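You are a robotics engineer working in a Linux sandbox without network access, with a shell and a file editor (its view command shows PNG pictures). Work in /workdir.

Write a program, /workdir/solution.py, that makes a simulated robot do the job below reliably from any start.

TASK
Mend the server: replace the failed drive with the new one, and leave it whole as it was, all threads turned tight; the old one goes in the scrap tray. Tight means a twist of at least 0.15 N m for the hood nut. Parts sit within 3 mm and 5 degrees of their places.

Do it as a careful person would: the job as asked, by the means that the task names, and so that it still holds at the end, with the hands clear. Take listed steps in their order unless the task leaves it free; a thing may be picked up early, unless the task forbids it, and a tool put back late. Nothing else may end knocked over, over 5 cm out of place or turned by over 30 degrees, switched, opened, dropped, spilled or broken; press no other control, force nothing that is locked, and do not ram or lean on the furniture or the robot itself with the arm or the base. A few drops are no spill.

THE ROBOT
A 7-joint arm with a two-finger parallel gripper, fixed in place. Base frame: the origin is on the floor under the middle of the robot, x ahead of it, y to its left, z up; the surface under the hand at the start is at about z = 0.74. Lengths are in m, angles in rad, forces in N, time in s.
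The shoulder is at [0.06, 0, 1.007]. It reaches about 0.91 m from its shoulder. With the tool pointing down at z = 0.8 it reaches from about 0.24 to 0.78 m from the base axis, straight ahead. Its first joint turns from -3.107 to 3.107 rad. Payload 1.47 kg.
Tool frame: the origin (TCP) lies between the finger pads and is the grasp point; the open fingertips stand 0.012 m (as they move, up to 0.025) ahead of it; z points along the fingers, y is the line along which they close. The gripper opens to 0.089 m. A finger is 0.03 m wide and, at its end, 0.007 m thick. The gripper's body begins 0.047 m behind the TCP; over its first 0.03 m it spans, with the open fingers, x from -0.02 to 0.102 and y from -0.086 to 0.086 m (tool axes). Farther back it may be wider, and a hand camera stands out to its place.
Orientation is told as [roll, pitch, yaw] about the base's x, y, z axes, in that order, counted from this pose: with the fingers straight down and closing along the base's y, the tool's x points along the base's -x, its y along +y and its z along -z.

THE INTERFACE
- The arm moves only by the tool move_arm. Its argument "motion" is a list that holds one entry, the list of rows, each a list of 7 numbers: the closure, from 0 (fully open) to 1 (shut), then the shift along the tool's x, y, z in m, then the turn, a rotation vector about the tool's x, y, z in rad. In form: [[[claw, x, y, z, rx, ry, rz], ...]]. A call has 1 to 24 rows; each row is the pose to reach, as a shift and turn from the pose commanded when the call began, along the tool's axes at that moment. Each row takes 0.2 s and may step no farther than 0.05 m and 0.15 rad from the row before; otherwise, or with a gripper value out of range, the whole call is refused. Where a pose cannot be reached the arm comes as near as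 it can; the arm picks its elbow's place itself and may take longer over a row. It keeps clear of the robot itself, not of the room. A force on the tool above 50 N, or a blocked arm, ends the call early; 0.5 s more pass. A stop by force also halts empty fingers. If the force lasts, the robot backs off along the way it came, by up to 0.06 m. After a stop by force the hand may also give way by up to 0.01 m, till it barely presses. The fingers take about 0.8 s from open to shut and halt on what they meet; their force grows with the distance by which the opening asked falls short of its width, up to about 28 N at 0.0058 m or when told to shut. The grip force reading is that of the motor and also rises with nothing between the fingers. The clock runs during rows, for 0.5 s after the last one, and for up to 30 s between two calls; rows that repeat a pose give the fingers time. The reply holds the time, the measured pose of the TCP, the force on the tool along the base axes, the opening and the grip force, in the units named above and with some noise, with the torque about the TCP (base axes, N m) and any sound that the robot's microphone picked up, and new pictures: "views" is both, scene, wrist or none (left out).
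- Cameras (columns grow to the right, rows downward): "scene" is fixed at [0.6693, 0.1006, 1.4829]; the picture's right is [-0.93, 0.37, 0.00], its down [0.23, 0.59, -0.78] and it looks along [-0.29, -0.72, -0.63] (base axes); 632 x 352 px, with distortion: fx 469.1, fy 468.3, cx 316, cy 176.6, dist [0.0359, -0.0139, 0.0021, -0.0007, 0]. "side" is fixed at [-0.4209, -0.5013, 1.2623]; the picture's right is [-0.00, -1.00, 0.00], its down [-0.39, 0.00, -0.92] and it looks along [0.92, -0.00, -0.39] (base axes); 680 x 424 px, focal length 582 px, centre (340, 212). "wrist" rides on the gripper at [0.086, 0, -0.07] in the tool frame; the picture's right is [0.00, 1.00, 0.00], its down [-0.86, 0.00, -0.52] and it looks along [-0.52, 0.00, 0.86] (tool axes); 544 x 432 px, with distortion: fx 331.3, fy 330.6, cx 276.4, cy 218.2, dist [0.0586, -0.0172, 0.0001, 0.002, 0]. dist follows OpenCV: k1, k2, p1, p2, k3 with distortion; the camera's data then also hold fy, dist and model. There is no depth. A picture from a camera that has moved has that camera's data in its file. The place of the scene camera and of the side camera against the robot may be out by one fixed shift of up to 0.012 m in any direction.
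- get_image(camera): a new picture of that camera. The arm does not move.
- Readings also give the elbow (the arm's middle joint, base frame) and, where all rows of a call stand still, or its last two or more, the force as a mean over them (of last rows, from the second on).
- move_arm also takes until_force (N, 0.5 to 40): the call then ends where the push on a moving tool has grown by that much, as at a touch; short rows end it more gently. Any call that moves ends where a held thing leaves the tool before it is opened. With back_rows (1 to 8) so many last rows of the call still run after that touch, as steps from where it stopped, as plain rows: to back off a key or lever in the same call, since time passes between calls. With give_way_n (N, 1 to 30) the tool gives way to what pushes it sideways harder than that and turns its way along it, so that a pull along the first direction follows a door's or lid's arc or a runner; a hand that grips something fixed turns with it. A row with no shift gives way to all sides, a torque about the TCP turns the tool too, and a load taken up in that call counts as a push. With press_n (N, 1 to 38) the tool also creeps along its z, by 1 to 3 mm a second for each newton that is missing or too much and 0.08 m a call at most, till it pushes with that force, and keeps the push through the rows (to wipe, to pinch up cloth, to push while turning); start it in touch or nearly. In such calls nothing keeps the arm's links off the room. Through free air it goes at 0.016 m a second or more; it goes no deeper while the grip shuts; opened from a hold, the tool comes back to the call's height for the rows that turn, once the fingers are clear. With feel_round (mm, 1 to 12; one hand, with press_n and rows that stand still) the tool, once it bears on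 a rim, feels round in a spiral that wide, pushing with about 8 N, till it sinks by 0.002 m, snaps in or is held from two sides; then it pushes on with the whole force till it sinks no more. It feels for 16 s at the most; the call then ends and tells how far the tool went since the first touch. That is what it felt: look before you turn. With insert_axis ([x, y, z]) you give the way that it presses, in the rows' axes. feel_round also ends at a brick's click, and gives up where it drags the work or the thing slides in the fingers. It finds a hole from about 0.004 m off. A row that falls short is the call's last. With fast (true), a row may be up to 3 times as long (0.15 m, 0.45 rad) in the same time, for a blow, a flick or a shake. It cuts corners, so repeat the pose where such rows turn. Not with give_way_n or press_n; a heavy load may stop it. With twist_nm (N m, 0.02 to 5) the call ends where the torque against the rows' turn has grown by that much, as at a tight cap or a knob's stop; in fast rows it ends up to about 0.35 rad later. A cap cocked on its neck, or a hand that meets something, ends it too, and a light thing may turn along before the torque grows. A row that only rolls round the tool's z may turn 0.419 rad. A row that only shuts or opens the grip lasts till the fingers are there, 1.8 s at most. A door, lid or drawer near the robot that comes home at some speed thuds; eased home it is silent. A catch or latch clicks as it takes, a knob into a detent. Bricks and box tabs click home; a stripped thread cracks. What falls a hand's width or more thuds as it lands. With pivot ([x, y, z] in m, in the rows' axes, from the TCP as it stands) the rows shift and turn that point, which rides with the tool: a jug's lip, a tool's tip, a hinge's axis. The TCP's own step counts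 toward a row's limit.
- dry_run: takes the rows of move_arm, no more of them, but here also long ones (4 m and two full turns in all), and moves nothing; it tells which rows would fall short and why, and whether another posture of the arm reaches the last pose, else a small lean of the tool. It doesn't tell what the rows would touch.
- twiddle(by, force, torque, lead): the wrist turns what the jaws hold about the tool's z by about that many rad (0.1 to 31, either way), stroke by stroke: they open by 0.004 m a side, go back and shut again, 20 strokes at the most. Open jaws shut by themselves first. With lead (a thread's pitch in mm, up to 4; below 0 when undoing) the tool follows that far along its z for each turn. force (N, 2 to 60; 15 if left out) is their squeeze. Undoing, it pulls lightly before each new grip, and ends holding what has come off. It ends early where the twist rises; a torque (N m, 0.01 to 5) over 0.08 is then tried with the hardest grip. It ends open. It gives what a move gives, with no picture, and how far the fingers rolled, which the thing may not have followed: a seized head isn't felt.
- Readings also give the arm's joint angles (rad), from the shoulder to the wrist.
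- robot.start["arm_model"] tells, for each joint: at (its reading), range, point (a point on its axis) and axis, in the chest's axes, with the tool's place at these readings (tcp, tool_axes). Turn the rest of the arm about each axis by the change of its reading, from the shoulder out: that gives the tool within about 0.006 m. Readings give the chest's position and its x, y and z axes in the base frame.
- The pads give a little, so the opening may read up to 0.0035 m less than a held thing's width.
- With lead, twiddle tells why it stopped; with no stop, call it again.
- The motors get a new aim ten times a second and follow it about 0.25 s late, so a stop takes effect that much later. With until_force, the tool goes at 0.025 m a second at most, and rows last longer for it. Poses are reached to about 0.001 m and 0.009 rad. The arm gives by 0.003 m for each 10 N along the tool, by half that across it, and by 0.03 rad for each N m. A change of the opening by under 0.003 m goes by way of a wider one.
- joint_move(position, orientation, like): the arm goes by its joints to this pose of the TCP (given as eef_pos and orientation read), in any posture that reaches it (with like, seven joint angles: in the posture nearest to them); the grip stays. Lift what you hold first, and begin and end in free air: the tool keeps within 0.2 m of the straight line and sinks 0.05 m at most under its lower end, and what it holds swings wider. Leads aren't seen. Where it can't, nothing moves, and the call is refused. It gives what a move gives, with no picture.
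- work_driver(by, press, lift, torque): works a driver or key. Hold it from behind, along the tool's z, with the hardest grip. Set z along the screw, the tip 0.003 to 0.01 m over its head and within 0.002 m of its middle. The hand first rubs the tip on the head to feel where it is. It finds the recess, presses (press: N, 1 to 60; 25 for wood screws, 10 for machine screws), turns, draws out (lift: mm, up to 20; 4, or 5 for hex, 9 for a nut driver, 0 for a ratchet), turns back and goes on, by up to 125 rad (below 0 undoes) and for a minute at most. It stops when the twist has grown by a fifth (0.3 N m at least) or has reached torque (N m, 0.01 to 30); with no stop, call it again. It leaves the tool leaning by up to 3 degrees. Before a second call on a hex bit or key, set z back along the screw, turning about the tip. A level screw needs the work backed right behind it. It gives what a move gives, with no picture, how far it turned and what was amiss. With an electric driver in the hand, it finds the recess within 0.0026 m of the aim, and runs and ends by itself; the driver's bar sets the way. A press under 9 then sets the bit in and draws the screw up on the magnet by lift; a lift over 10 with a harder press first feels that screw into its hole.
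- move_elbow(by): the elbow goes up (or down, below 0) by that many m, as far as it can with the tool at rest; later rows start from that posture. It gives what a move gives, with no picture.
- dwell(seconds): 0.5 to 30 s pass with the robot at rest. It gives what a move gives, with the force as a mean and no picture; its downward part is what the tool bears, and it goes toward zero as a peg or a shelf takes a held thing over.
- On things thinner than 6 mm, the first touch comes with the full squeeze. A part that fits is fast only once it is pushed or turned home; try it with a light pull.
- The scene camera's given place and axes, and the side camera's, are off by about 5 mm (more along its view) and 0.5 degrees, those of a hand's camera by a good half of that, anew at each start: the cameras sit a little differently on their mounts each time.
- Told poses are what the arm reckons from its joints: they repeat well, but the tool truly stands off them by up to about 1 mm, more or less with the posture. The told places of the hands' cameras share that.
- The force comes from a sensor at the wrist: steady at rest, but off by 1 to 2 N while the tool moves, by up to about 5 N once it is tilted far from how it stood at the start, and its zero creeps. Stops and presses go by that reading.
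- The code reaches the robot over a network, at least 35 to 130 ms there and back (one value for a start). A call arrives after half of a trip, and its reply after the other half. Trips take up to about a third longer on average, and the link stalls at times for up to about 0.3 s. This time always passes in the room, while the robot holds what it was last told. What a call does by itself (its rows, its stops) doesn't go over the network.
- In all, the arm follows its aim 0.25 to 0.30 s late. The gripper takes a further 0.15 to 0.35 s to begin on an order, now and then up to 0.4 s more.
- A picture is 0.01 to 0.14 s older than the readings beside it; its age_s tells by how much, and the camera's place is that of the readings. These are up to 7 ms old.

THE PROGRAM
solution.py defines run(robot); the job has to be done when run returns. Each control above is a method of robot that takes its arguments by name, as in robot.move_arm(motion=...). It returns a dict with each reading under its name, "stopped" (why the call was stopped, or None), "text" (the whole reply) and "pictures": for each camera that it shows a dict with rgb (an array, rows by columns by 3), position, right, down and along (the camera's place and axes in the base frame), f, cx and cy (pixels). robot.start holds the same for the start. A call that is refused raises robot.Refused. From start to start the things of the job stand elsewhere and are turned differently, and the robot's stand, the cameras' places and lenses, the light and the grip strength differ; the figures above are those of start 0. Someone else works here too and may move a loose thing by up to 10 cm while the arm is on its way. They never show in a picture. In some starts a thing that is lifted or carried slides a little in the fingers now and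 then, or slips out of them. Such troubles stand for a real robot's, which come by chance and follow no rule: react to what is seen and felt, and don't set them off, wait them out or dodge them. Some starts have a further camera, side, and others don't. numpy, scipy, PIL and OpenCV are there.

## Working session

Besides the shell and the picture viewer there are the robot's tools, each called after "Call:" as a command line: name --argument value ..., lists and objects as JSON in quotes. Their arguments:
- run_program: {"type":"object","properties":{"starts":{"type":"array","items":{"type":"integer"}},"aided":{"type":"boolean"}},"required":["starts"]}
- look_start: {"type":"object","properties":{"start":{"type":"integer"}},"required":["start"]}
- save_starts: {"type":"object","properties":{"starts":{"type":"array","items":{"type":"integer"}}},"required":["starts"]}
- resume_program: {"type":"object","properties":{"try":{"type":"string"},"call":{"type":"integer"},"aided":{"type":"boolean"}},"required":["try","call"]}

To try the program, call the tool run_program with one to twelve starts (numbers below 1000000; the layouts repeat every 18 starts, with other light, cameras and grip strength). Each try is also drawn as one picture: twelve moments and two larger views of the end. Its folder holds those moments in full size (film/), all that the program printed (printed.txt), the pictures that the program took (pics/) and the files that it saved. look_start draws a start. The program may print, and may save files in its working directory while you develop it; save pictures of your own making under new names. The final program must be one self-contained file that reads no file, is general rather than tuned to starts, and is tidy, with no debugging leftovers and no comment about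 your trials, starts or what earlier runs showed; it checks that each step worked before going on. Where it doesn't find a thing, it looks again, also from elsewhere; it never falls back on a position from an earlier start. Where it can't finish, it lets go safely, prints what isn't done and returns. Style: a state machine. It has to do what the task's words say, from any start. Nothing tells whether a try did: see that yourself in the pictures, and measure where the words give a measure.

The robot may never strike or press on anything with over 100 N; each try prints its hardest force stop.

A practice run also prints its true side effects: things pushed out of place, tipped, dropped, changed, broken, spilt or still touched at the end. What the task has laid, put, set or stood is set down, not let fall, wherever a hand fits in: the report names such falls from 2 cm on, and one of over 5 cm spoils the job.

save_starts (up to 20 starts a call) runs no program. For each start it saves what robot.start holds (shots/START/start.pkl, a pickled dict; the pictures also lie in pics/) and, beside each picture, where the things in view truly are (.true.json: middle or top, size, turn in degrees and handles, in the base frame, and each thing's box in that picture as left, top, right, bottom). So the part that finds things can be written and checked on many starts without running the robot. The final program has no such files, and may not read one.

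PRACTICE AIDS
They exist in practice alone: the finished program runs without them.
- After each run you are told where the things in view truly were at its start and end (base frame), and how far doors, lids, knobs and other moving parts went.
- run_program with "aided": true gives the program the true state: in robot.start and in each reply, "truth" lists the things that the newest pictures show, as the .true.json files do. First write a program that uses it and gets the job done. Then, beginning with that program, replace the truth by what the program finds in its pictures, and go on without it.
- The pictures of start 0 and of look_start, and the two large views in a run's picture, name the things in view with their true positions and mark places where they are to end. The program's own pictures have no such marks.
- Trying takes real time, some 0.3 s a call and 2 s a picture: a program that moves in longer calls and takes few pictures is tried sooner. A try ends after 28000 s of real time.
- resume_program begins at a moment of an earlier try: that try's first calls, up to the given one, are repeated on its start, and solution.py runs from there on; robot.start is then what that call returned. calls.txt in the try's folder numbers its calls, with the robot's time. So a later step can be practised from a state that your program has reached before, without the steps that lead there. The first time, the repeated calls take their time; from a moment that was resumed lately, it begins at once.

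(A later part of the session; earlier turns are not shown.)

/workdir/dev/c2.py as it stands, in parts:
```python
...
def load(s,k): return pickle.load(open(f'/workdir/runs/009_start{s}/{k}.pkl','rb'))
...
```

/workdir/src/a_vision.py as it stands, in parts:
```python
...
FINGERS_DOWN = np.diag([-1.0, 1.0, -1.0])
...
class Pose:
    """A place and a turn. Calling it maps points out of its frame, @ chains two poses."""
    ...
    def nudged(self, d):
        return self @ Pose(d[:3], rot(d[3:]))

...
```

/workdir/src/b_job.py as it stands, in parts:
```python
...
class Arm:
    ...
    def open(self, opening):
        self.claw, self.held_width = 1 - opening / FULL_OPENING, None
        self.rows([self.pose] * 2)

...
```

```bash
cd /workdir && cat > dev/r1.py <<'E'
import sys,pickle; sys.path[:0]=['/workdir/src']
from a_vision import *
np.set_printoptions(precision=2,suppress=True,linewidth=200)
R=pickle.load(open(sys.argv[1]+'/rec.pkl','rb'))
def P(r): return Pose(r['eef_pos'],Rotation.from_euler('xyz',r['orientation']).as_matrix()@FINGERS_DOWN)
c=P(R[0][2])
for n,(name,kw,r) in enumerate(R):
    if name in('get_image','start'): continue
    m=P(r)
    if name=='joint_move': c=Pose(kw['position'],Rotation.from_euler('xyz',kw['orientation']).as_matrix()@FINGERS_DOWN)
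    elif name=='move_arm':
        row=np.array(kw['motion'][0][-1][1:]); c0=c; c=c.nudged(row)
        if r['stopped']: c=m
    else: c=m
    if int(sys.argv[2])<=n<=int(sys.argv[3]): print(n,name[:4],'step',(c.p-c0.p)*1e3 if name=='move_arm' else '','m-c',(m.p-c.p)*1e3,Rotation.from_matrix(m.R@c.R.T).as_rotvec()*1e3,np.round(r['joint angles'],3).tolist(),'STOP' if r['stopped'] else '')
E
python dev/r1.py runs/011_start1 1 19; python dev/r1.py runs/011_start1 37 50;  python dev/r1.py runs/011_start1 91 120; python dev/r1.py runs/011_start2 1 78 | cut -d']' -f1,4- | awk 'NR%2==0'; grep -m1 "^77" runs/011_start2/log.txt; python -c "
import pickle
R=pickle.load(open('runs/011_start2/rec.pkl','rb')); print(R[77][2]['text']); print(R[77][2]['stopped'],R[77][2].keys()); print(R[0][2]['arm_model'])"
```

```text
1 join step  m-c [ 0.39  0.49 -0.09] [-0.83  4.04 -1.39] [-1.127, -0.031, 0.166, 1.646, 0.051, 1.079, -0.11] 
3 move step [  2.14  -5.46 -81.48] m-c [-0.55  0.45  0.19] [-1.    1.39  1.1 ] [-1.114, -0.028, 0.14, 1.874, 0.115, 0.853, -0.243] 
5 move step [ 16.07 -14.44 -92.6 ] m-c [ 0.28 -0.22 -0.11] [ 3.23  2.81 -0.89] [-1.086, 0.417, 0.192, 1.403, -0.077, 1.332, -1.67] 
7 move step [ -8.26 -77.23 -19.48] m-c [-0.36  0.11 -0.52] [ 0.38  0.03 -3.28] [-0.991, 0.67, -0.047, 1.059, 0.031, 1.408, -0.243] 
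9 move step [ 7.71 77.52 20.16] m-c [-0.37  0.09  0.01] [-2.47  0.08 -3.86] [-0.705, 0.417, -0.305, 1.414, 0.124, 1.328, 1.346] 
11 move step [0. 0. 0.] m-c [-0.27 -0.01  0.11] [-2.47  0.08 -1.86] [-0.705, 0.417, -0.305, 1.414, 0.124, 1.328, 1.346] 
12 move step [ -9.88 -77.58 -14.4 ] m-c [-0.09  0.07 -0.29] [-1.06  1.49  2.04] [-1.004, 0.675, -0.031, 1.033, 0.019, 1.435, -0.248] 
14 move step [-0.08 -0.17 -4.41] m-c [0.18 0.14 0.12] [0.35 2.9  3.95] [-1.004, 0.674, -0.033, 1.047, 0.019, 1.422, -0.248] 
15 move step [ -0.11  -0.1  -57.41] m-c [ 0.1  -0.06  0.03] [-0.38 -3.46 -3.14] [-1.002, 0.672, -0.037, 1.215, 0.03, 1.251, -0.246] 
16 move step [-0.1   0.22 -3.91] m-c [-0.01 -0.59 -0.66] [ 1.74 -1.33 -1.23] [-0.998, 0.681, -0.037, 1.211, 0.023, 1.251, -0.251] 
17 move step [ 0.12  0.52 -2.31] m-c [ 0.28  0.19 -0.15] [3.15 0.09 0.68] [-0.997, 0.679, -0.037, 1.222, 0.023, 1.244, -0.25] 
18 move step [-0.28 -0.78 -1.51] m-c [ 0.36 -0.03  0.16] [4.57 1.5  2.58] [-0.998, 0.682, -0.037, 1.218, 0.023, 1.243, -0.251] 
37 move step [0. 0. 0.] m-c [ 1.1 -0.5  0.3] [-3.54  2.12 -5.99] [-1.056, 0.471, 0.476, 2.084, -0.346, 0.665, 0.438] 
38 move step [ -0.38  -0.64 179.59] m-c [0.58 0.64 0.41] [-3.54  2.12 -5.99] [-1.107, 0.154, 0.546, 1.916, -0.091, 1.098, 0.262] 
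40 move step [48.37 -6.98 55.97] m-c [1.   0.51 0.14] [-5.09 -1.98 -8.23] [-1.082, -0.047, 0.552, 2.124, -0.15, 0.623, 0.365] 
42 move step [0. 0. 0.] m-c [0.9  0.31 0.34] [-5.09 -1.98 -8.23] [-1.084, -0.047, 0.552, 2.124, -0.15, 0.623, 0.365] 
43 move step [ -83.   -220.21  -24.96] m-c [-0.69  0.52  1.1 ] [-5.82  2.96 -6.53] [-1.124, 0.635, 0.325, 1.126, -0.197, 1.412, 1.529] 
45 move step [ 0.18  0.43 -4.73] m-c [-0.77  1.09  1.73] [-8.47 -1.22 -5.14] [-1.131, 0.621, 0.326, 1.162, -0.192, 1.382, 1.527] 
46 move step [ -0.    -0.11 -57.64] m-c [-1.16  0.1   1.76] [-6.19 -0.44 -3.74] [-1.162, 0.649, 0.349, 1.288, -0.22, 1.244, 1.546] 
47 move step [ 0.46  0.53 -4.03] m-c [-0.92 -0.02  1.19] [-2.5   0.35 -2.33] [-1.161, 0.653, 0.347, 1.295, -0.22, 1.234, 1.548] 
48 move step [-0.24  0.11 -2.43] m-c [-0.59  0.17  1.52] [-8.7   2.57 -9.92] [-1.157, 0.648, 0.344, 1.309, -0.225, 1.218, 1.56] 
49 move step [-0.33 -0.19 -1.34] m-c [-1.26  0.46  1.86] [-5.    1.95 -8.51] [-1.162, 0.651, 0.346, 1.307, -0.22, 1.223, 1.548] 
91 move step [ 0.38 -0.38 86.29] m-c [-0.56  0.06 -0.31] [-4.4  -4.43  1.24] [-2.527, 0.321, 1.007, 2.096, 0.916, 0.415, -1.618] 
92 move step [133.76  -6.63 119.39] m-c [-0.81  0.39  1.09] [-1.71 -4.29  1.83] [-1.944, 0.293, 0.71, 1.592, 0.031, 0.93, -0.522] 
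94 move step [0. 0. 0.] m-c [-1.31  0.39  0.69] [-3.13 -5.7   1.83] [-1.946, 0.291, 0.71, 1.593, 0.033, 0.929, -0.524] 
95 move step [  94.12  -50.04 -120.4 ] m-c [-0.53  0.43  1.09] [-0.34 -5.51  2.28] [-1.587, 0.709, 0.578, 1.29, -0.279, 0.918, -0.291] 
96 move step [-0.02 -0.24 -2.22] m-c [-0.61  0.76  1.22] [ 2.45 -5.31  2.73] [-1.588, 0.71, 0.576, 1.295, -0.279, 0.911, -0.291] 
98 move step [-0.11 -0.57 -5.12] m-c [-0.81  0.23  0.84] [ 1.17 -3.94  4.87] [-1.581, 0.71, 0.564, 1.307, -0.286, 0.89, -0.265] 
99 move step [ -0.     0.47 -56.62] m-c [-0.2  -0.14  1.76] [-1.54 -3.97 -1.98] [-1.569, 0.757, 0.525, 1.388, -0.304, 0.757, -0.25] 
100 move step [-0.4   0.45 -4.92] m-c [-0.4  -0.59  1.78] [-4.23 -4.02  0.17] [-1.573, 0.763, 0.525, 1.395, -0.304, 0.749, -0.26] 
101 move step [ 0.21  0.45 -3.02] m-c [-0.31  0.06  1.8 ] [-6.92 -4.07  2.32] [-1.571, 0.764, 0.524, 1.401, -0.305, 0.74, -0.258] 
102 move step [-0.09 -0.65 -1.03] m-c [-0.42  0.31  1.93] [-1.42 -5.23  4.84] [-1.571, 0.771, 0.525, 1.389, -0.3, 0.75, -0.262] 
104 move step [0. 0. 0.] m-c [-0.52  0.31  1.63] [-1.43 -5.23  2.84] [-1.571, 0.771, 0.525, 1.391, -0.3, 0.75, -0.262] 
105 move step [  0.81  -0.22 154.17] m-c [-0.93  0.73  1.16] [-1.42 -5.23  4.84] [-1.532, 0.686, 0.562, 1.075, -0.244, 1.136, -0.284] 
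106 move step [-0.28 -0.23 23.6 ] m-c [-0.45  0.66  1.66] [-0.73 -4.52 -2.16] [-1.503, 0.696, 0.552, 0.981, -0.244, 1.211, -0.279] 
107 move step [-60.83 109.53  -0.14] m-c [-1.32  0.14  0.89] [-0.02 -3.82 -3.09] [-1.871, 0.164, 0.689, 1.73, 0.044, 0.969, -0.431] 
109 move step [121.35  70.27  -0.09] m-c [-1.36  0.97  1.48] [-1.3  -2.45 -0.04] [-1.662, 0.129, 0.74, 1.777, -0.042, 0.923, -0.138] 
110 move step [  0.16  -1.15 -42.38] m-c [-1.12  1.12  0.16] [-2.58 -1.08  3.01] [-1.709, 0.168, 0.792, 1.871, -0.091, 0.806, -0.11] 
112 move step [ 0.05 -0.11 43.54] m-c [-1.17  0.34  1.13] [-2.58 -1.08  3.01] [-1.7, 0.141, 0.784, 1.766, -0.059, 0.929, -0.127] 
113 move step [ 32.75 -28.55  -1.07] m-c [-0.92  0.38  1.3 ] [-5.41 -5.61 -2.97] [-1.576, 0.323, 0.749, 1.576, -0.218, 0.979, -0.009] 
114 move step [ -0.4    0.28 -43.03] m-c [-0.52  0.7   1.03] [-7.27 -2.62  0.38] [-1.602, 0.353, 0.768, 1.672, -0.264, 0.878, 0.012] 
115 move step [ -0.21  -0.41 -19.74] m-c [-1.21  0.61  1.17] [-0.93 -0.76  4.07] [-1.597, 0.37, 0.756, 1.705, -0.271, 0.836, 0.014] 
116 move step [ 0.73 -0.05 -4.14] m-c [-0.84  0.46  1.51] [-3.1  -5.96 -0.56] [-1.593, 0.367, 0.749, 1.723, -0.278, 0.808, 0.028] 
117 move step [-0.38  0.16 -3.33] m-c [-1.16  0.3   0.94] [-2.17 -1.51  3.12] [-1.59, 0.374, 0.745, 1.721, -0.284, 0.812, 0.023] 
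118 move step [ 0.34  0.15 -0.44] m-c [-0.5  -0.15  1.08] [-3.57 -4.64 -2.85] [-1.59, 0.372, 0.745, 1.728, -0.283, 0.799, 0.031] 
119 move step [ -0.37   0.28 -80.  ] m-c [-0.73 -0.04  0.88] [-4.22 -3.97 -1.19] [-1.529, 0.457, 0.654, 1.84, -0.368, 0.607, 0.089] 
120 move step [-0.43 -0.24 -5.32] m-c [0. 0. 0.] [0. 0. 0.] [-1.522, 0.466, 0.644, 1.845, -0.377, 0.595, 0.093] STOP
3 move step [-11.69 -25.71 -81.69] [-0.984, -0.487, -0.182, 2.295, 0.101, 0.908, -0.417] 
7 move step [ -7.98 -77.59 -20.03] [-0.749, 0.18, -0.48, 1.81, 0.091, 1.178, -0.466] 
11 move step [0. 0. 0.] [-0.634, -0.094, -0.466, 2.044, -0.047, 1.178, 1.279] 
14 move step [ 0.08  0.43 -4.69] [-0.726, 0.18, -0.494, 1.801, 0.091, 1.178, -0.461] 
16 move step [-0.52  0.33 -2.89] [-0.796, 0.232, -0.417, 1.909, 0.108, 1.018, -0.471] 
18 move step [-0.23  0.04 -1.29] [-0.799, 0.244, -0.417, 1.906, 0.117, 1.019, -0.48] 
21 move step [-0.38 -0.3   0.  ] [-0.956, 0.222, -0.244, 1.913, 0.061, 1.011, -2.705] 
23 move step [-0.18 -0.1   0.  ] [-0.942, 0.223, -0.262, 1.904, 0.075, 1.023, -2.712] 
25 move step [0. 0. 0.] [-0.93, 0.215, -0.271, 1.897, 0.061, 1.035, -2.702] 
27 move step [ 29.09 325.4   55.89] [-1.384, -1.405, 0.553, 2.815, 0.737, 1.276, -0.45] 
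30 move step [  -1.08   -0.66 -130.99] [-1.957, -0.539, 1.353, 2.609, 0.757, 0.817, -0.424] 
33 move step [ -0.86   0.97 -12.48] [-2.229, -0.436, 1.689, 2.627, 0.806, 0.62, -0.443] STOP
36 move step [0. 0. 0.] [-2.234, -0.436, 1.691, 2.625, 0.805, 0.62, -0.445] 
39 move step [49.06 -6.16 57.22] [-1.587, -0.951, 0.85, 2.538, 0.85, 0.986, -0.422] 
42 move step [ -86.43 -219.51  -24.15] [-2.939, -0.675, 1.536, 1.834, 0.693, 1.388, 0.792] 
45 move step [ -0.83  -0.17 -57.52] [-2.965, -0.737, 1.625, 1.939, 0.777, 1.264, 0.745] 
47 move step [-0.65 -0.01 -2.93] [-2.971, -0.742, 1.639, 1.951, 0.791, 1.246, 0.742] 
50 move step [0. 0. 0.] [-2.971, -0.742, 1.639, 1.951, 0.791, 1.246, 0.742] 
52 move step [141.83 168.94  -0.38] [-2.375, -0.831, 1.34, 1.922, 0.805, 1.494, 1.141] 
55 move step [  0.41  -0.49 -37.89] [-2.468, -0.948, 1.676, 2.138, 1.063, 1.173, 1.031] 
57 move step [0.3 0.  0. ] [-2.48, -0.956, 1.705, 2.145, 1.086, 1.15, 1.021] STOP
60 move step [  1.17  -0.2  137.5 ] [-2.375, -0.848, 1.403, 2.005, 0.855, 1.4, 1.117] 
64 move step [203.8  177.94  36.51] [-2.304, -0.616, 0.958, 2.281, 0.81, 1.056, -0.927] 
67 move step [ 42.49 -29.94 -62.46] [-2.693, -0.363, 1.735, 2.077, -0.202, 0.929, -1.607] 
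69 move step [  0.24   0.51 -52.3 ] [-2.833, -0.45, 1.878, 2.133, -0.122, 0.808, -1.611] 
71 move step [-0.47  0.25 -3.3 ] [-2.834, -0.454, 1.88, 2.155, -0.12, 0.77, -1.607] 
73 move step [0. 0. 0.] [-2.827, -0.466, 1.88, 2.154, -0.122, 0.771, -1.597] 
75 move step [  0.93  -0.19 156.4 ] [-2.496, -0.267, 1.529, 1.864, -0.274, 1.204, -1.651] 
77 move 21  307.4 [0.2082, -0.4729, 1.0602] [0.002, -0.091, -2.862] F [-0.3, -0.1, -1.9] w 0.04 J7 -1.784 out of reach, approached as far as the arm can: row 7 (row 7: joint 1 at its end (1 is at the shoulder); short by 0.004 m and 0.017 rad)
t: 307.4
eef_pos: [0.2082, -0.4729, 1.0602]
orientation: [0.002, -0.091, -2.862]
force: [-0.3, -0.1, -1.9]
moment: [-0.01, 0.0, -0.01]
opening: 0.04
gripper_force: 27.9
joint angles: [-3.063, -0.387, 1.597, 1.7, 0.302, 1.419, -1.784]
elbow: [0.1761, -0.0431, 1.278]
out of reach, approached as far as the arm can: row 7 (row 7: joint 1 at its end (1 is at the shoulder); short by 0.004 m and 0.017 rad)
joints allow a turn about the tool's z of: [4.887, -1.222]
chest position: [0.0, -0.0001, 1.0071]
chest axes: [[1.0, 0.0, 0.0], [0.0, 1.0, 0.0001], [0.0, -0.0001, 1.0]]
None dict_keys(['stopped', 'text', 't', 'eef_pos', 'orientation', 'force', 'moment', 'opening', 'gripper_force', 'joint angles', 'elbow', 'out of reach, approached as far as the arm can', "joints allow a turn about the tool's z of", 'chest position', 'chest axes', 'truth', 'pictures'])
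{'at': [-0.46513, -0.06877, -0.21974, 1.71514, -0.01501, 1.49243, 2.45847], 'range': [[-3.05433, 3.05433], [-2.02458, 2.05949], [-3.05433, 3.05433], [-0.05236, 3.15905], [-3.05433, 3.05433], [-1.65806, 3.10669], [-3.05433, 3.05433]], 'point': [[0.06, 0.0, 0.0], [0.06, 0.0, 0.0], [0.042, 0.009, 0.2923], [0.0826, -0.0241, 0.2958], [0.3513, -0.2444, 0.3467], [0.3513, -0.2444, 0.3467], [0.4103, -0.2924, 0.2498]], 'axis': [[0.0, 0.0, 1.0], [0.4486, 0.8937, 0.0], [-0.0614, 0.0308, 0.9976], [0.6322, 0.7747, 0.015], [0.7732, -0.6294, -0.0771], [0.6313, 0.7755, 0.0001], [0.0009, -0.0006, -1.0]], 'slides': [False, False, False, False, False, False, False], 'tcp': [0.4105, -0.2925, 0.1], 'tool_axes': [[-1.0, 0.0002, -0.0009], [0.0002, 1.0, -0.0006], [0.0009, -0.0006, -1.0]]}
```

```bash
cd /workdir && cat build.sh && wc -l src/* && cat src/a_vision.py
```

```text
#!/bin/sh
cd /workdir
if [ "$1" = final ]; then cat src/a_vision.py src/b_job.py > solution.py; else cat src/a_vision.py src/b_job.py src/z_debug.py $1 > solution.py; fi
python -m py_compile solution.py && wc -l solution.py
  432 src/a_vision.py
  529 src/b_job.py
   54 src/z_debug.py
 1015 total
"""Swaps the failed drive of a server for the new one.

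A thing is found by matching a model of its edges to a picture. Each model has its origin in
the middle of the thing's top, with z up. The server's frame is that of its seated hood: x runs
along it toward the nut and y from its front to its back. Lengths are in m, angles in rad.
"""
import math
from collections import Counter, namedtuple

import cv2
import numpy as np
from scipy.ndimage import gaussian_filter1d, maximum_filter, minimum_filter
from scipy.spatial.transform import Rotation

UP = np.array([0.0, 0.0, 1.0])
RED, GREEN, BLUE = np.eye(3)
GREY = np.ones(3) / 3

# The robot
FINGERS_DOWN = np.diag([-1.0, 1.0, -1.0])
FULL_OPENING = 0.089
TABLE_HEIGHT = 0.74

# The parts
BOARD_THICKNESS = 0.008
SERVER_HALF = (0.082, 0.052)
SERVER_HEIGHT = 0.142
HOOD_HEIGHT = 0.042
HANDLE_X = -0.004
STUD_X, STUD_HEIGHT = 0.06, 0.0128
NUT_RADIUS, NUT_HEIGHT, THREAD_LENGTH = 0.0126, 0.018, 0.006
BAYS_X = np.array([-0.06, -0.031, -0.002, 0.027])
TAB_LEVEL, DECK_LEVEL = -0.006, -0.038
DRIVE_LENGTH = 0.124
TRAY_HALF, TRAY_HEIGHT, TRAY_WALL = (0.058, 0.078), 0.028, 0.004


# ---------------------------------------------------------------- geometry

def rot(vector):
    return Rotation.from_rotvec(vector).as_matrix()


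def unit(v):
    return v / np.maximum(np.linalg.norm(v, axis=-1, keepdims=True), 1e-12)


def wrap(angle):
    return (angle + math.pi) % math.tau - math.pi


class Pose:
    """A place and a turn. Calling it maps points out of its frame, @ chains two poses."""

    def __init__(self, p, R=np.eye(3)):
        self.p, self.R = np.array(p, float), np.array(R, float)

    def __call__(self, points):
        return np.asarray(points, float) @ self.R.T + self.p

    def __matmul__(self, other):
        return Pose(self(other.p), self.R @ other.R)

    def inverse(self):
        return Pose(-self.R.T @ self.p, self.R.T)

    def nudged(self, d):
        return self @ Pose(d[:3], rot(d[3:]))

    def raised(self, height):
        return Pose(self.p + UP * height, self.R)

    def at_height(self, z):
        return self.raised(z - self.p[2])

    def upright(self):
        return at(*self.p, self.yaw)

    @property
    def yaw(self):
        return math.atan2(-self.R[0, 1], self.R[1, 1])


def at(x, y, z, yaw=0.0):
    """An upright pose."""
    return Pose((x, y, z), rot(UP * yaw))


def hand(p, yaw, tilt=0.0):
    """A pose of the tool with the fingers down. A tilt above 0 raises the camera's side."""
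    return Pose(p, rot(UP * yaw) @ rot((0, tilt, 0)) @ FINGERS_DOWN)


def fingertip(opening):
    """How far the fingertips stand ahead of the TCP; they move on an arc."""
    return math.sqrt(0.055 ** 2 - (opening / 2 - 0.009) ** 2) - 0.03


def grid(half_x, half_y, z=0.0, spacing=0.01):
    xs, ys = (np.linspace(-h, h, 2 * math.ceil(h / spacing) + 1) for h in (half_x, half_y))
    return np.stack(np.broadcast_arrays(*np.meshgrid(xs, ys), z), -1)


def behind_box(eye, points, centre, half):
    """Which points a box hides from the eye."""
    rays = points - eye
    rays = np.where(np.abs(rays) < 1e-9, 1e-9, rays)
    ends = np.array([(np.array(centre) + side * np.array(half) - eye) / rays for side in (-1, 1)])
    near, far = ends.min(0).max(-1), ends.max(0).min(-1)
    return (near < far) & (near < 0.99) & (far > 0)


# ---------------------------------------------------------------- models of the things
# A model gives the edges that show from an eye at a point of its frame, as rows of: a point,
# the edge's direction, the side that is brighter, and the mix of colours in which it is.

def line(a, b, bright, colour):
    a, b = np.array(a, float), np.array(b, float)
    n = max(4, int(np.linalg.norm(b - a) / 0.002))
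    shares = np.arange(1, n + 1)[:, None] / (n + 1)
    return np.c_[a + shares * (b - a), np.tile([*unit(b - a), *bright, *colour], (n, 1))]


def circle(centre, radius, colour):
    angles = np.linspace(0, math.tau, 48, endpoint=False)
    out = np.c_[np.cos(angles), np.sin(angles), 0 * angles]
    return np.c_[centre + radius * out, np.cross(UP, out), -out, np.tile(colour, (48, 1))]


def box(eye, centre, half, outline, crease=None):
    """The outline of a box and the creases round its top; without height, only its top."""
    centre, axes, edges = np.array(centre, float), np.eye(3), []
    for k, i, j in ((0, 1, 2), (1, 0, 2), (2, 0, 1)):
        for si, sj in ((1, 1), (-1, 1), (1, -1), (-1, -1)):
            if half[2] == 0 and (k == 2 or sj < 0):
                continue
            middle = centre + si * half[i] * axes[i] + sj * half[j] * axes[j]
            ends = middle - half[k] * axes[k], middle + half[k] * axes[k]
            sees_i, sees_j = si * (eye - middle)[i] > 0, sj * (eye - middle)[j] > 0
            if sees_i != sees_j:
                edges.append(line(*ends, -si * axes[i] - sj * axes[j] * bool(half[2]), outline))
            elif sees_i and crease is not None and j == 2 and sj > 0:
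                edges.append(line(*ends, -si * axes[i], crease))
    return np.vstack(edges or [np.zeros((0, 12))])


def finger_edges(opening):
    z, y, edges = fingertip(opening) - 0.0011, opening / 2, []
    for side in (-1, 1):
        tip = [(0.015, side * (y + dy), z) for dy in (0.003, 0.0065)]
        flank = [(0.015, side * (y + 0.0075), z - dz) for dz in (0.001, 0.013)]
        edges += [line(*tip, (0, 0, 1), GREY), line(*flank, (0, side, 0), GREY)]
    return np.vstack(edges)


def closed_hood(eye):
    return box(eye, (0, 0, 0), (*SERVER_HALF, 0), BLUE, BLUE)


def loose_hood(eye):
    return np.vstack([closed_hood(eye), circle((STUD_X, 0, 0), 0.00375, -BLUE)])


def nut(eye):
    top = circle((0, 0, 0), NUT_RADIUS, BLUE - RED)
    foot = circle((0, 0, -0.0135), 0.0124, BLUE - RED)
    facing = (top[:, 6:9] * (eye - top[:, :3])).sum(1) < 0
    top[facing, 9:] = RED
    return np.vstack([top, foot[facing], circle((0, 0, 0), 0.0032, -BLUE)])


def white_tip(eye, x=0.0, z=0.0):
    return box(eye, (x, -0.0166, z), (0.0049, 0.0033, 0), BLUE, BLUE)


def green_tab(eye):
    edges = box(eye, (0, 0.00335, -0.01), (0.005, 0.01665, 0.01), GREEN - RED)
    return np.vstack([edges[edges[:, 1] > -0.0132], white_tip(eye)])


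def open_server(eye, bays=BAYS_X):
    rim = box(eye, (0, 0, -0.0435), (0.0818, 0.0523, 0), -RED, GREY)
    collar = circle((STUD_X, 0, -0.004), 0.00665, GREY)
    return np.vstack([rim, collar] + [white_tip(eye, x, TAB_LEVEL) for x in bays])


def new_drive(eye):
    body = box(eye, (0, 0, -0.07), (0.0085, 0.038, 0.05), -RED, BLUE)
    body = body[~behind_box(eye, body[:, :3], (0, 0, -0.01), (0.0055, 0.0205, 0.0105))]
    return np.vstack([green_tab(eye), body])


def label_plate(eye):
    return box(eye, (0, 0, 0), (0.0341, 0.0445, 0), GREY, GREY)


def stud_tip(eye):
    return circle((0, 0, 0), 0.0018, GREY)


def tray(eye):
    return box(eye, (0, 0, 0), (*TRAY_HALF, 0), GREEN - BLUE, GREEN - BLUE)


def has_handle(view, pose):
    handle = view.colours(pose(grid(0.015, 0.003, 0.018, 0.003) + (HANDLE_X, 0, 0)))
    return np.median(handle) < 0.75 * np.median(view.colours(pose(grid(0.07, 0.04))))


def has_nut(view, pose):
    return has_handle(view, pose) and is_blue(view, pose @ at(STUD_X, 0, NUT_HEIGHT))


def is_blue(view, pose):
    return view.tint(pose(grid(0.008, 0.008, 0, 0.004)), BLUE, RED) > 0.2


def is_green(view, pose):
    return view.tint(pose(grid(0.004, 0.014, 0, 0.002) + (0, 0.004, 0)), GREEN, RED) > 0.1


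def is_red(view, pose):
    return view.tint(pose(grid(0.004, 0.014, 0, 0.002) + (0, 0.004, 0)), RED, GREEN) > 0.2


def has_tabs(view, pose):
    return sum(is_green(view, pose @ at(x, 0, TAB_LEVEL)) for x in BAYS_X) >= len(BAYS_X) - 1


def is_yellow(view, pose):
    return view.tint(pose(grid(0.05, 0.07, -0.02)), GREEN, BLUE) > 0.2


def any_colour(view, pose):
    return True


# How far a fit may move a thing along its x, y, z and turn it about them.
ON_A_LEVEL = (0.005, 0.005, 0, 0, 0, 0.05)
NEAR_A_LEVEL = (0.005, 0.005, 0.005, 0.002, 0.002, 0.05)
UP_AND_DOWN = (0, 0, 0.005, 0, 0, 0)
SLID_IN_HAND = (0, 0.0005, 0.005, 0, 0, 0)
SWUNG_ABOUT_Y = (0.002, 0.001, 0.005, 0.005, 0.05, 0.005)
SWUNG_ABOUT_X = (0.001, 0.003, 0.005, 0.05, 0.01, 0.01)

# check tests its colours; turn and cell are the range and the fineness of a search for it;
# resting and in_hand say how a fit may move it; width and depth are those that the hand holds.
Thing = namedtuple("Thing", "name model check turn cell resting in_hand width depth",
                   defaults=(None, None, None))

CLOSED_SERVER = Thing("server", closed_hood, has_nut, math.pi, 0.004, NEAR_A_LEVEL)
OPEN_SERVER = Thing("open server", open_server, has_tabs, 0.6, 0.0015, ON_A_LEVEL)
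STUD = Thing("stud", stud_tip, any_colour, 0, 0.0005, ON_A_LEVEL)
TRAY = Thing("scrap tray", tray, is_yellow, math.pi / 2, 0.003, ON_A_LEVEL)
NEW_TAB = Thing("new drive", green_tab, is_green, math.pi, 0.0015, ON_A_LEVEL)
NUT = Thing("nut", nut, is_blue, 0, 0.0015, ON_A_LEVEL, SLID_IN_HAND, 0.025, 0.018)
HOOD = Thing("hood", loose_hood, has_handle, math.pi, 0.003, NEAR_A_LEVEL, SWUNG_ABOUT_Y,
             0.014, HOOD_HEIGHT)
OLD_DRIVE = Thing("failed drive", label_plate, any_colour, math.pi / 2, 0.003, ON_A_LEVEL,
                  SWUNG_ABOUT_X, 0.04, 0.055)
NEW_DRIVE = NEW_TAB._replace(model=new_drive, in_hand=SWUNG_ABOUT_X, width=0.01,
                             depth=DRIVE_LENGTH)


# ---------------------------------------------------------------- pictures

def camera_axes(picture):
    axes = np.array([picture["right"], picture["down"], picture["along"]]).T
    return Rotation.from_matrix(axes).as_matrix()


def robust_solve(residuals, x, spread, scale):
    """Least squares that disregards outliers; spread is how far each unknown may be from 0."""
    x, spread = x.copy(), np.array(spread, float)
    free = np.flatnonzero(spread)
    prior = spread[free] ** -2
    for _ in range(4):
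        r = residuals(x)
        J = np.stack([residuals(x + 1e-6 * step) - r for step in np.eye(len(x))[free]], 1) / 1e-6
        weighted = J.T / (1 + (r / scale) ** 2) ** 2
        x[free] -= np.linalg.solve(weighted @ J + np.diag(prior), weighted @ r + prior * x[free])
    return x


class View:
    """A picture with the pose of its camera and, for the wrist, of the tool and its opening."""

    def __init__(self, picture, camera=None, tool=None, opening=None):
        self.rgb = picture["rgb"].astype(np.float32)
        self.camera = camera or Pose(picture["position"], camera_axes(picture))
        self.tool, self.opening = tool, opening
        self.focal = np.array([picture["f"], picture.get("fy", picture["f"])])
        self.centre = np.array([picture["cx"], picture["cy"]])
        self.distortion = picture.get("dist", np.zeros(5))

    def project(self, points):
        c = self.camera.inverse()(points)
        x, y = (np.clip(c[..., i] / np.maximum(c[..., 2], 1e-3), -1.5, 1.5) for i in (0, 1))
        k1, k2, p1, p2, k3 = self.distortion
        r2 = x * x + y * y
        gain = 1 + r2 * (k1 + r2 * (k2 + r2 * k3))
        u = x * gain + 2 * p1 * x * y + p2 * (r2 + 2 * x * x)
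        v = y * gain + 2 * p2 * x * y + p1 * (r2 + 2 * y * y)
        return np.stack([u, v], -1) * self.focal + self.centre

    def sample(self, pixels):
        flat = pixels.astype(np.float32).reshape(len(pixels), -1, 2)
        colours = cv2.remap(self.rgb, flat, None, cv2.INTER_LINEAR,
                            borderMode=cv2.BORDER_REPLICATE)
        return colours.reshape(*pixels.shape[:-1], 3)

    def shows(self, points):
        """Which points lie in the picture and not behind a finger."""
        pixels = self.project(points)
        shown = ((pixels > 4) & (pixels < np.array(self.rgb.shape[1::-1]) - 5)).all(-1)
        if self.tool:
            eye, local = self.tool.inverse()(self.camera.p), self.tool.inverse()(points)
            y, z = self.opening / 2, fingertip(self.opening)
            for side in (-1, 1):
                for centre, half in (((0, side * (y + 0.0045), z - 0.03), (0.0155, 0.005, 0.031)),
                                     ((0, side * (y + 0.02), z - 0.05), (0.017, 0.014, 0.03))):
                    shown &= ~behind_box(eye, local, centre, half)
        return shown

    def colours(self, points):
        return self.sample(self.project(points)) + 1

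    def tint(self, points, more, less):
        """How much more of one colour than of another the points have, from -1 to 1."""
        colours = self.colours(points)
        return np.percentile(colours @ (more - less) / (colours @ (more + less)), 75)

    def edges_of(self, model, pose):
        """The model's edges in this view, thinned out evenly; none if most of it is unseen."""
        edges = model(pose.inverse()(self.camera.p))
        shown = self.shows(pose(edges[:, :3]))
        edges = edges[shown & (shown.sum() > 0.3 * len(edges))]
        cells = np.round(self.project(pose(edges[:, :3])) / 3)
        return edges[np.unique(cells, axis=0, return_index=True)[1]]

    def match(self, edges, pose, reach):
        """Looks across each edge for a step in the picture, up to reach pixels away.

        Gives a function that tells by how many pixels the edges miss these steps at a pose.
        """
        points = edges[:, :3]
        pixels = self.project(pose(points))
        along = unit(self.project(pose(points + 1e-4 * edges[:, 3:6])) - pixels)
        across = along[:, ::-1] * (1, -1)
        bright = self.project(pose(points + 1e-4 * edges[:, 6:9])) - pixels
        across *= np.sign((across * bright).sum(1))[:, None]
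        steps = np.arange(-reach - 3, reach + 3.1, 0.5)
        strips = (pixels[:, None, None] + steps[:, None, None] * across[:, None, None]
                  + np.arange(-1.5, 2)[:, None] * along[:, None, None])
        profile = (self.sample(strips).mean(2) * edges[:, None, 9:]).sum(2)
        slope = 2 * gaussian_filter1d(profile, 1.6, axis=1, order=1)[:, 5:-5]
        before, here, after, steps = slope[:, :-2], slope[:, 1:-1], slope[:, 2:], steps[6:-6]
        score = here * (here >= before) * (here > after) * (1 - 0.5 * (steps / reach) ** 2)
        offsets = steps + 0.25 * (before - after) / np.minimum(before - 2 * here + after, -1e-6)
        found = pixels + across * offsets[np.arange(len(score)), score.argmax(1)][:, None]
        good = score.max(1) > 1.5
        points, found, across = points[good], found[good], across[good]
        return lambda trial: ((self.project(trial(points)) - found) * across).sum(1)

    def fit(self, model, guess, spread, reaches=(10, 5, 3, 2)):
        """The model's pose near a guess, and the share of its edges that were found there."""
        x = np.zeros(6)
        for reach in reaches:
            edges = self.edges_of(model, guess.nudged(x))
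            if len(edges) < 6:
                return guess, 0.0
            misses = self.match(edges, guess.nudged(x), reach)
            x = robust_solve(lambda d: misses(guess.nudged(d)), x, spread, reach / 2)
        return guess.nudged(x), np.sum(np.abs(misses(guess.nudged(x))) < 1) / len(edges)

    def search(self, model, around, radius, turn, cell):
        """The upright poses at which the model's top matches best, best first.

        They lie on the level of a pose, within a radius of it and turned by up to an angle.
        """
        edges = model(UP)
        edges = edges[edges[:, 2] > edges[:, 2].max() - 0.003]
        edges = edges[np.unique(np.round(edges[:, :2] / cell), axis=0, return_index=True)[1]]
        size = math.ceil(np.linalg.norm(edges[:, :2], axis=1).max() / cell)
        places = grid(radius + size * cell, radius + size * cell, edges[:, 2].mean(), cell)
        plan, shown = self.colours(around(places)), self.shows(around(places))
        layers = []
        for colour in np.unique(edges[:, 9:], axis=0):
            image = cv2.GaussianBlur(plan @ colour, (0, 0), 1.0)
            slopes = np.array(np.gradient(image)[::-1])
            slopes *= shown / (np.hypot(*slopes) + 3)
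            layers.append((slopes.astype(np.float32), edges[(edges[:, 9:] == colour).all(1)]))
        yaws = np.linspace(-turn, turn, 2 * math.ceil(turn * size / 2) + 1)
        scores = np.zeros((len(yaws), *shown.shape), np.float32)
        for score, yaw in zip(scores, yaws):
            for slopes, part in layers:
                turned = at(0, 0, 0, yaw)
                columns, rows, _ = np.round(turned(part[:, :3]) / cell).astype(int).T + size
                for slope, bright in zip(slopes, turned(part[:, 6:9]).T):
                    kernel = np.zeros((2 * size + 1,) * 2, np.float32)
                    np.add.at(kernel, (rows, columns), bright)
                    score += cv2.filter2D(slope, -1, kernel, borderType=cv2.BORDER_CONSTANT)
        best = scores.max(0)
        peaks = np.argwhere((best == maximum_filter(best, size)) & (best > 0.1 * len(edges)))
        peaks = sorted(peaks, key=lambda peak: -best[tuple(peak)])[:8]
        return [around @ at(*places[r, c, :2], 0, yaws[scores[:, r, c].argmax()])
                for r, c in peaks]

    def recognise(self, thing, guesses, spread=None, reaches=(10, 5, 3, 2)):
        """The thing's pose that fits best near any of the guesses, or None if it isn't there."""
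        fits = [self.fit(thing.model, guess, spread or thing.resting, reaches)
                for guess in guesses]
        fits = [fit for fit in fits if fit[1] > 0.65 and thing.check(self, fit[0])]
        return max(fits, key=lambda fit: fit[1])[0] if fits else None

    def locate(self, thing, around, radius):
        """The thing's pose on the level of a pose and within a radius of it, or None."""
        guesses = [around] + self.search(thing.model, around, radius, thing.turn, thing.cell)
        if thing.turn == math.pi:
            guesses += [guess @ at(0, 0, 0, math.pi) for guess in guesses]
        return self.recognise(thing, guesses)

    def free_spot(self, wish, half):
        """The pose nearest to the wish at which a rectangle covers bare board only, or None."""
        spacing = 0.005
        places = grid(0.2, 0.15, 0, spacing)
        colours = cv2.blur(self.colours(wish(places)), (3, 3))
        hues, shown = unit(colours), self.shows(wish(places))
        bare = shown & (np.linalg.norm(hues - np.median(hues[shown], 0), axis=-1) < 0.07)
        size = [2 * round(h / spacing) + 1 for h in half[::-1]]
        spots = places[minimum_filter(bare, size, mode="constant")]
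        return wish @ Pose(min(spots, key=np.linalg.norm)) if len(spots) else None
```

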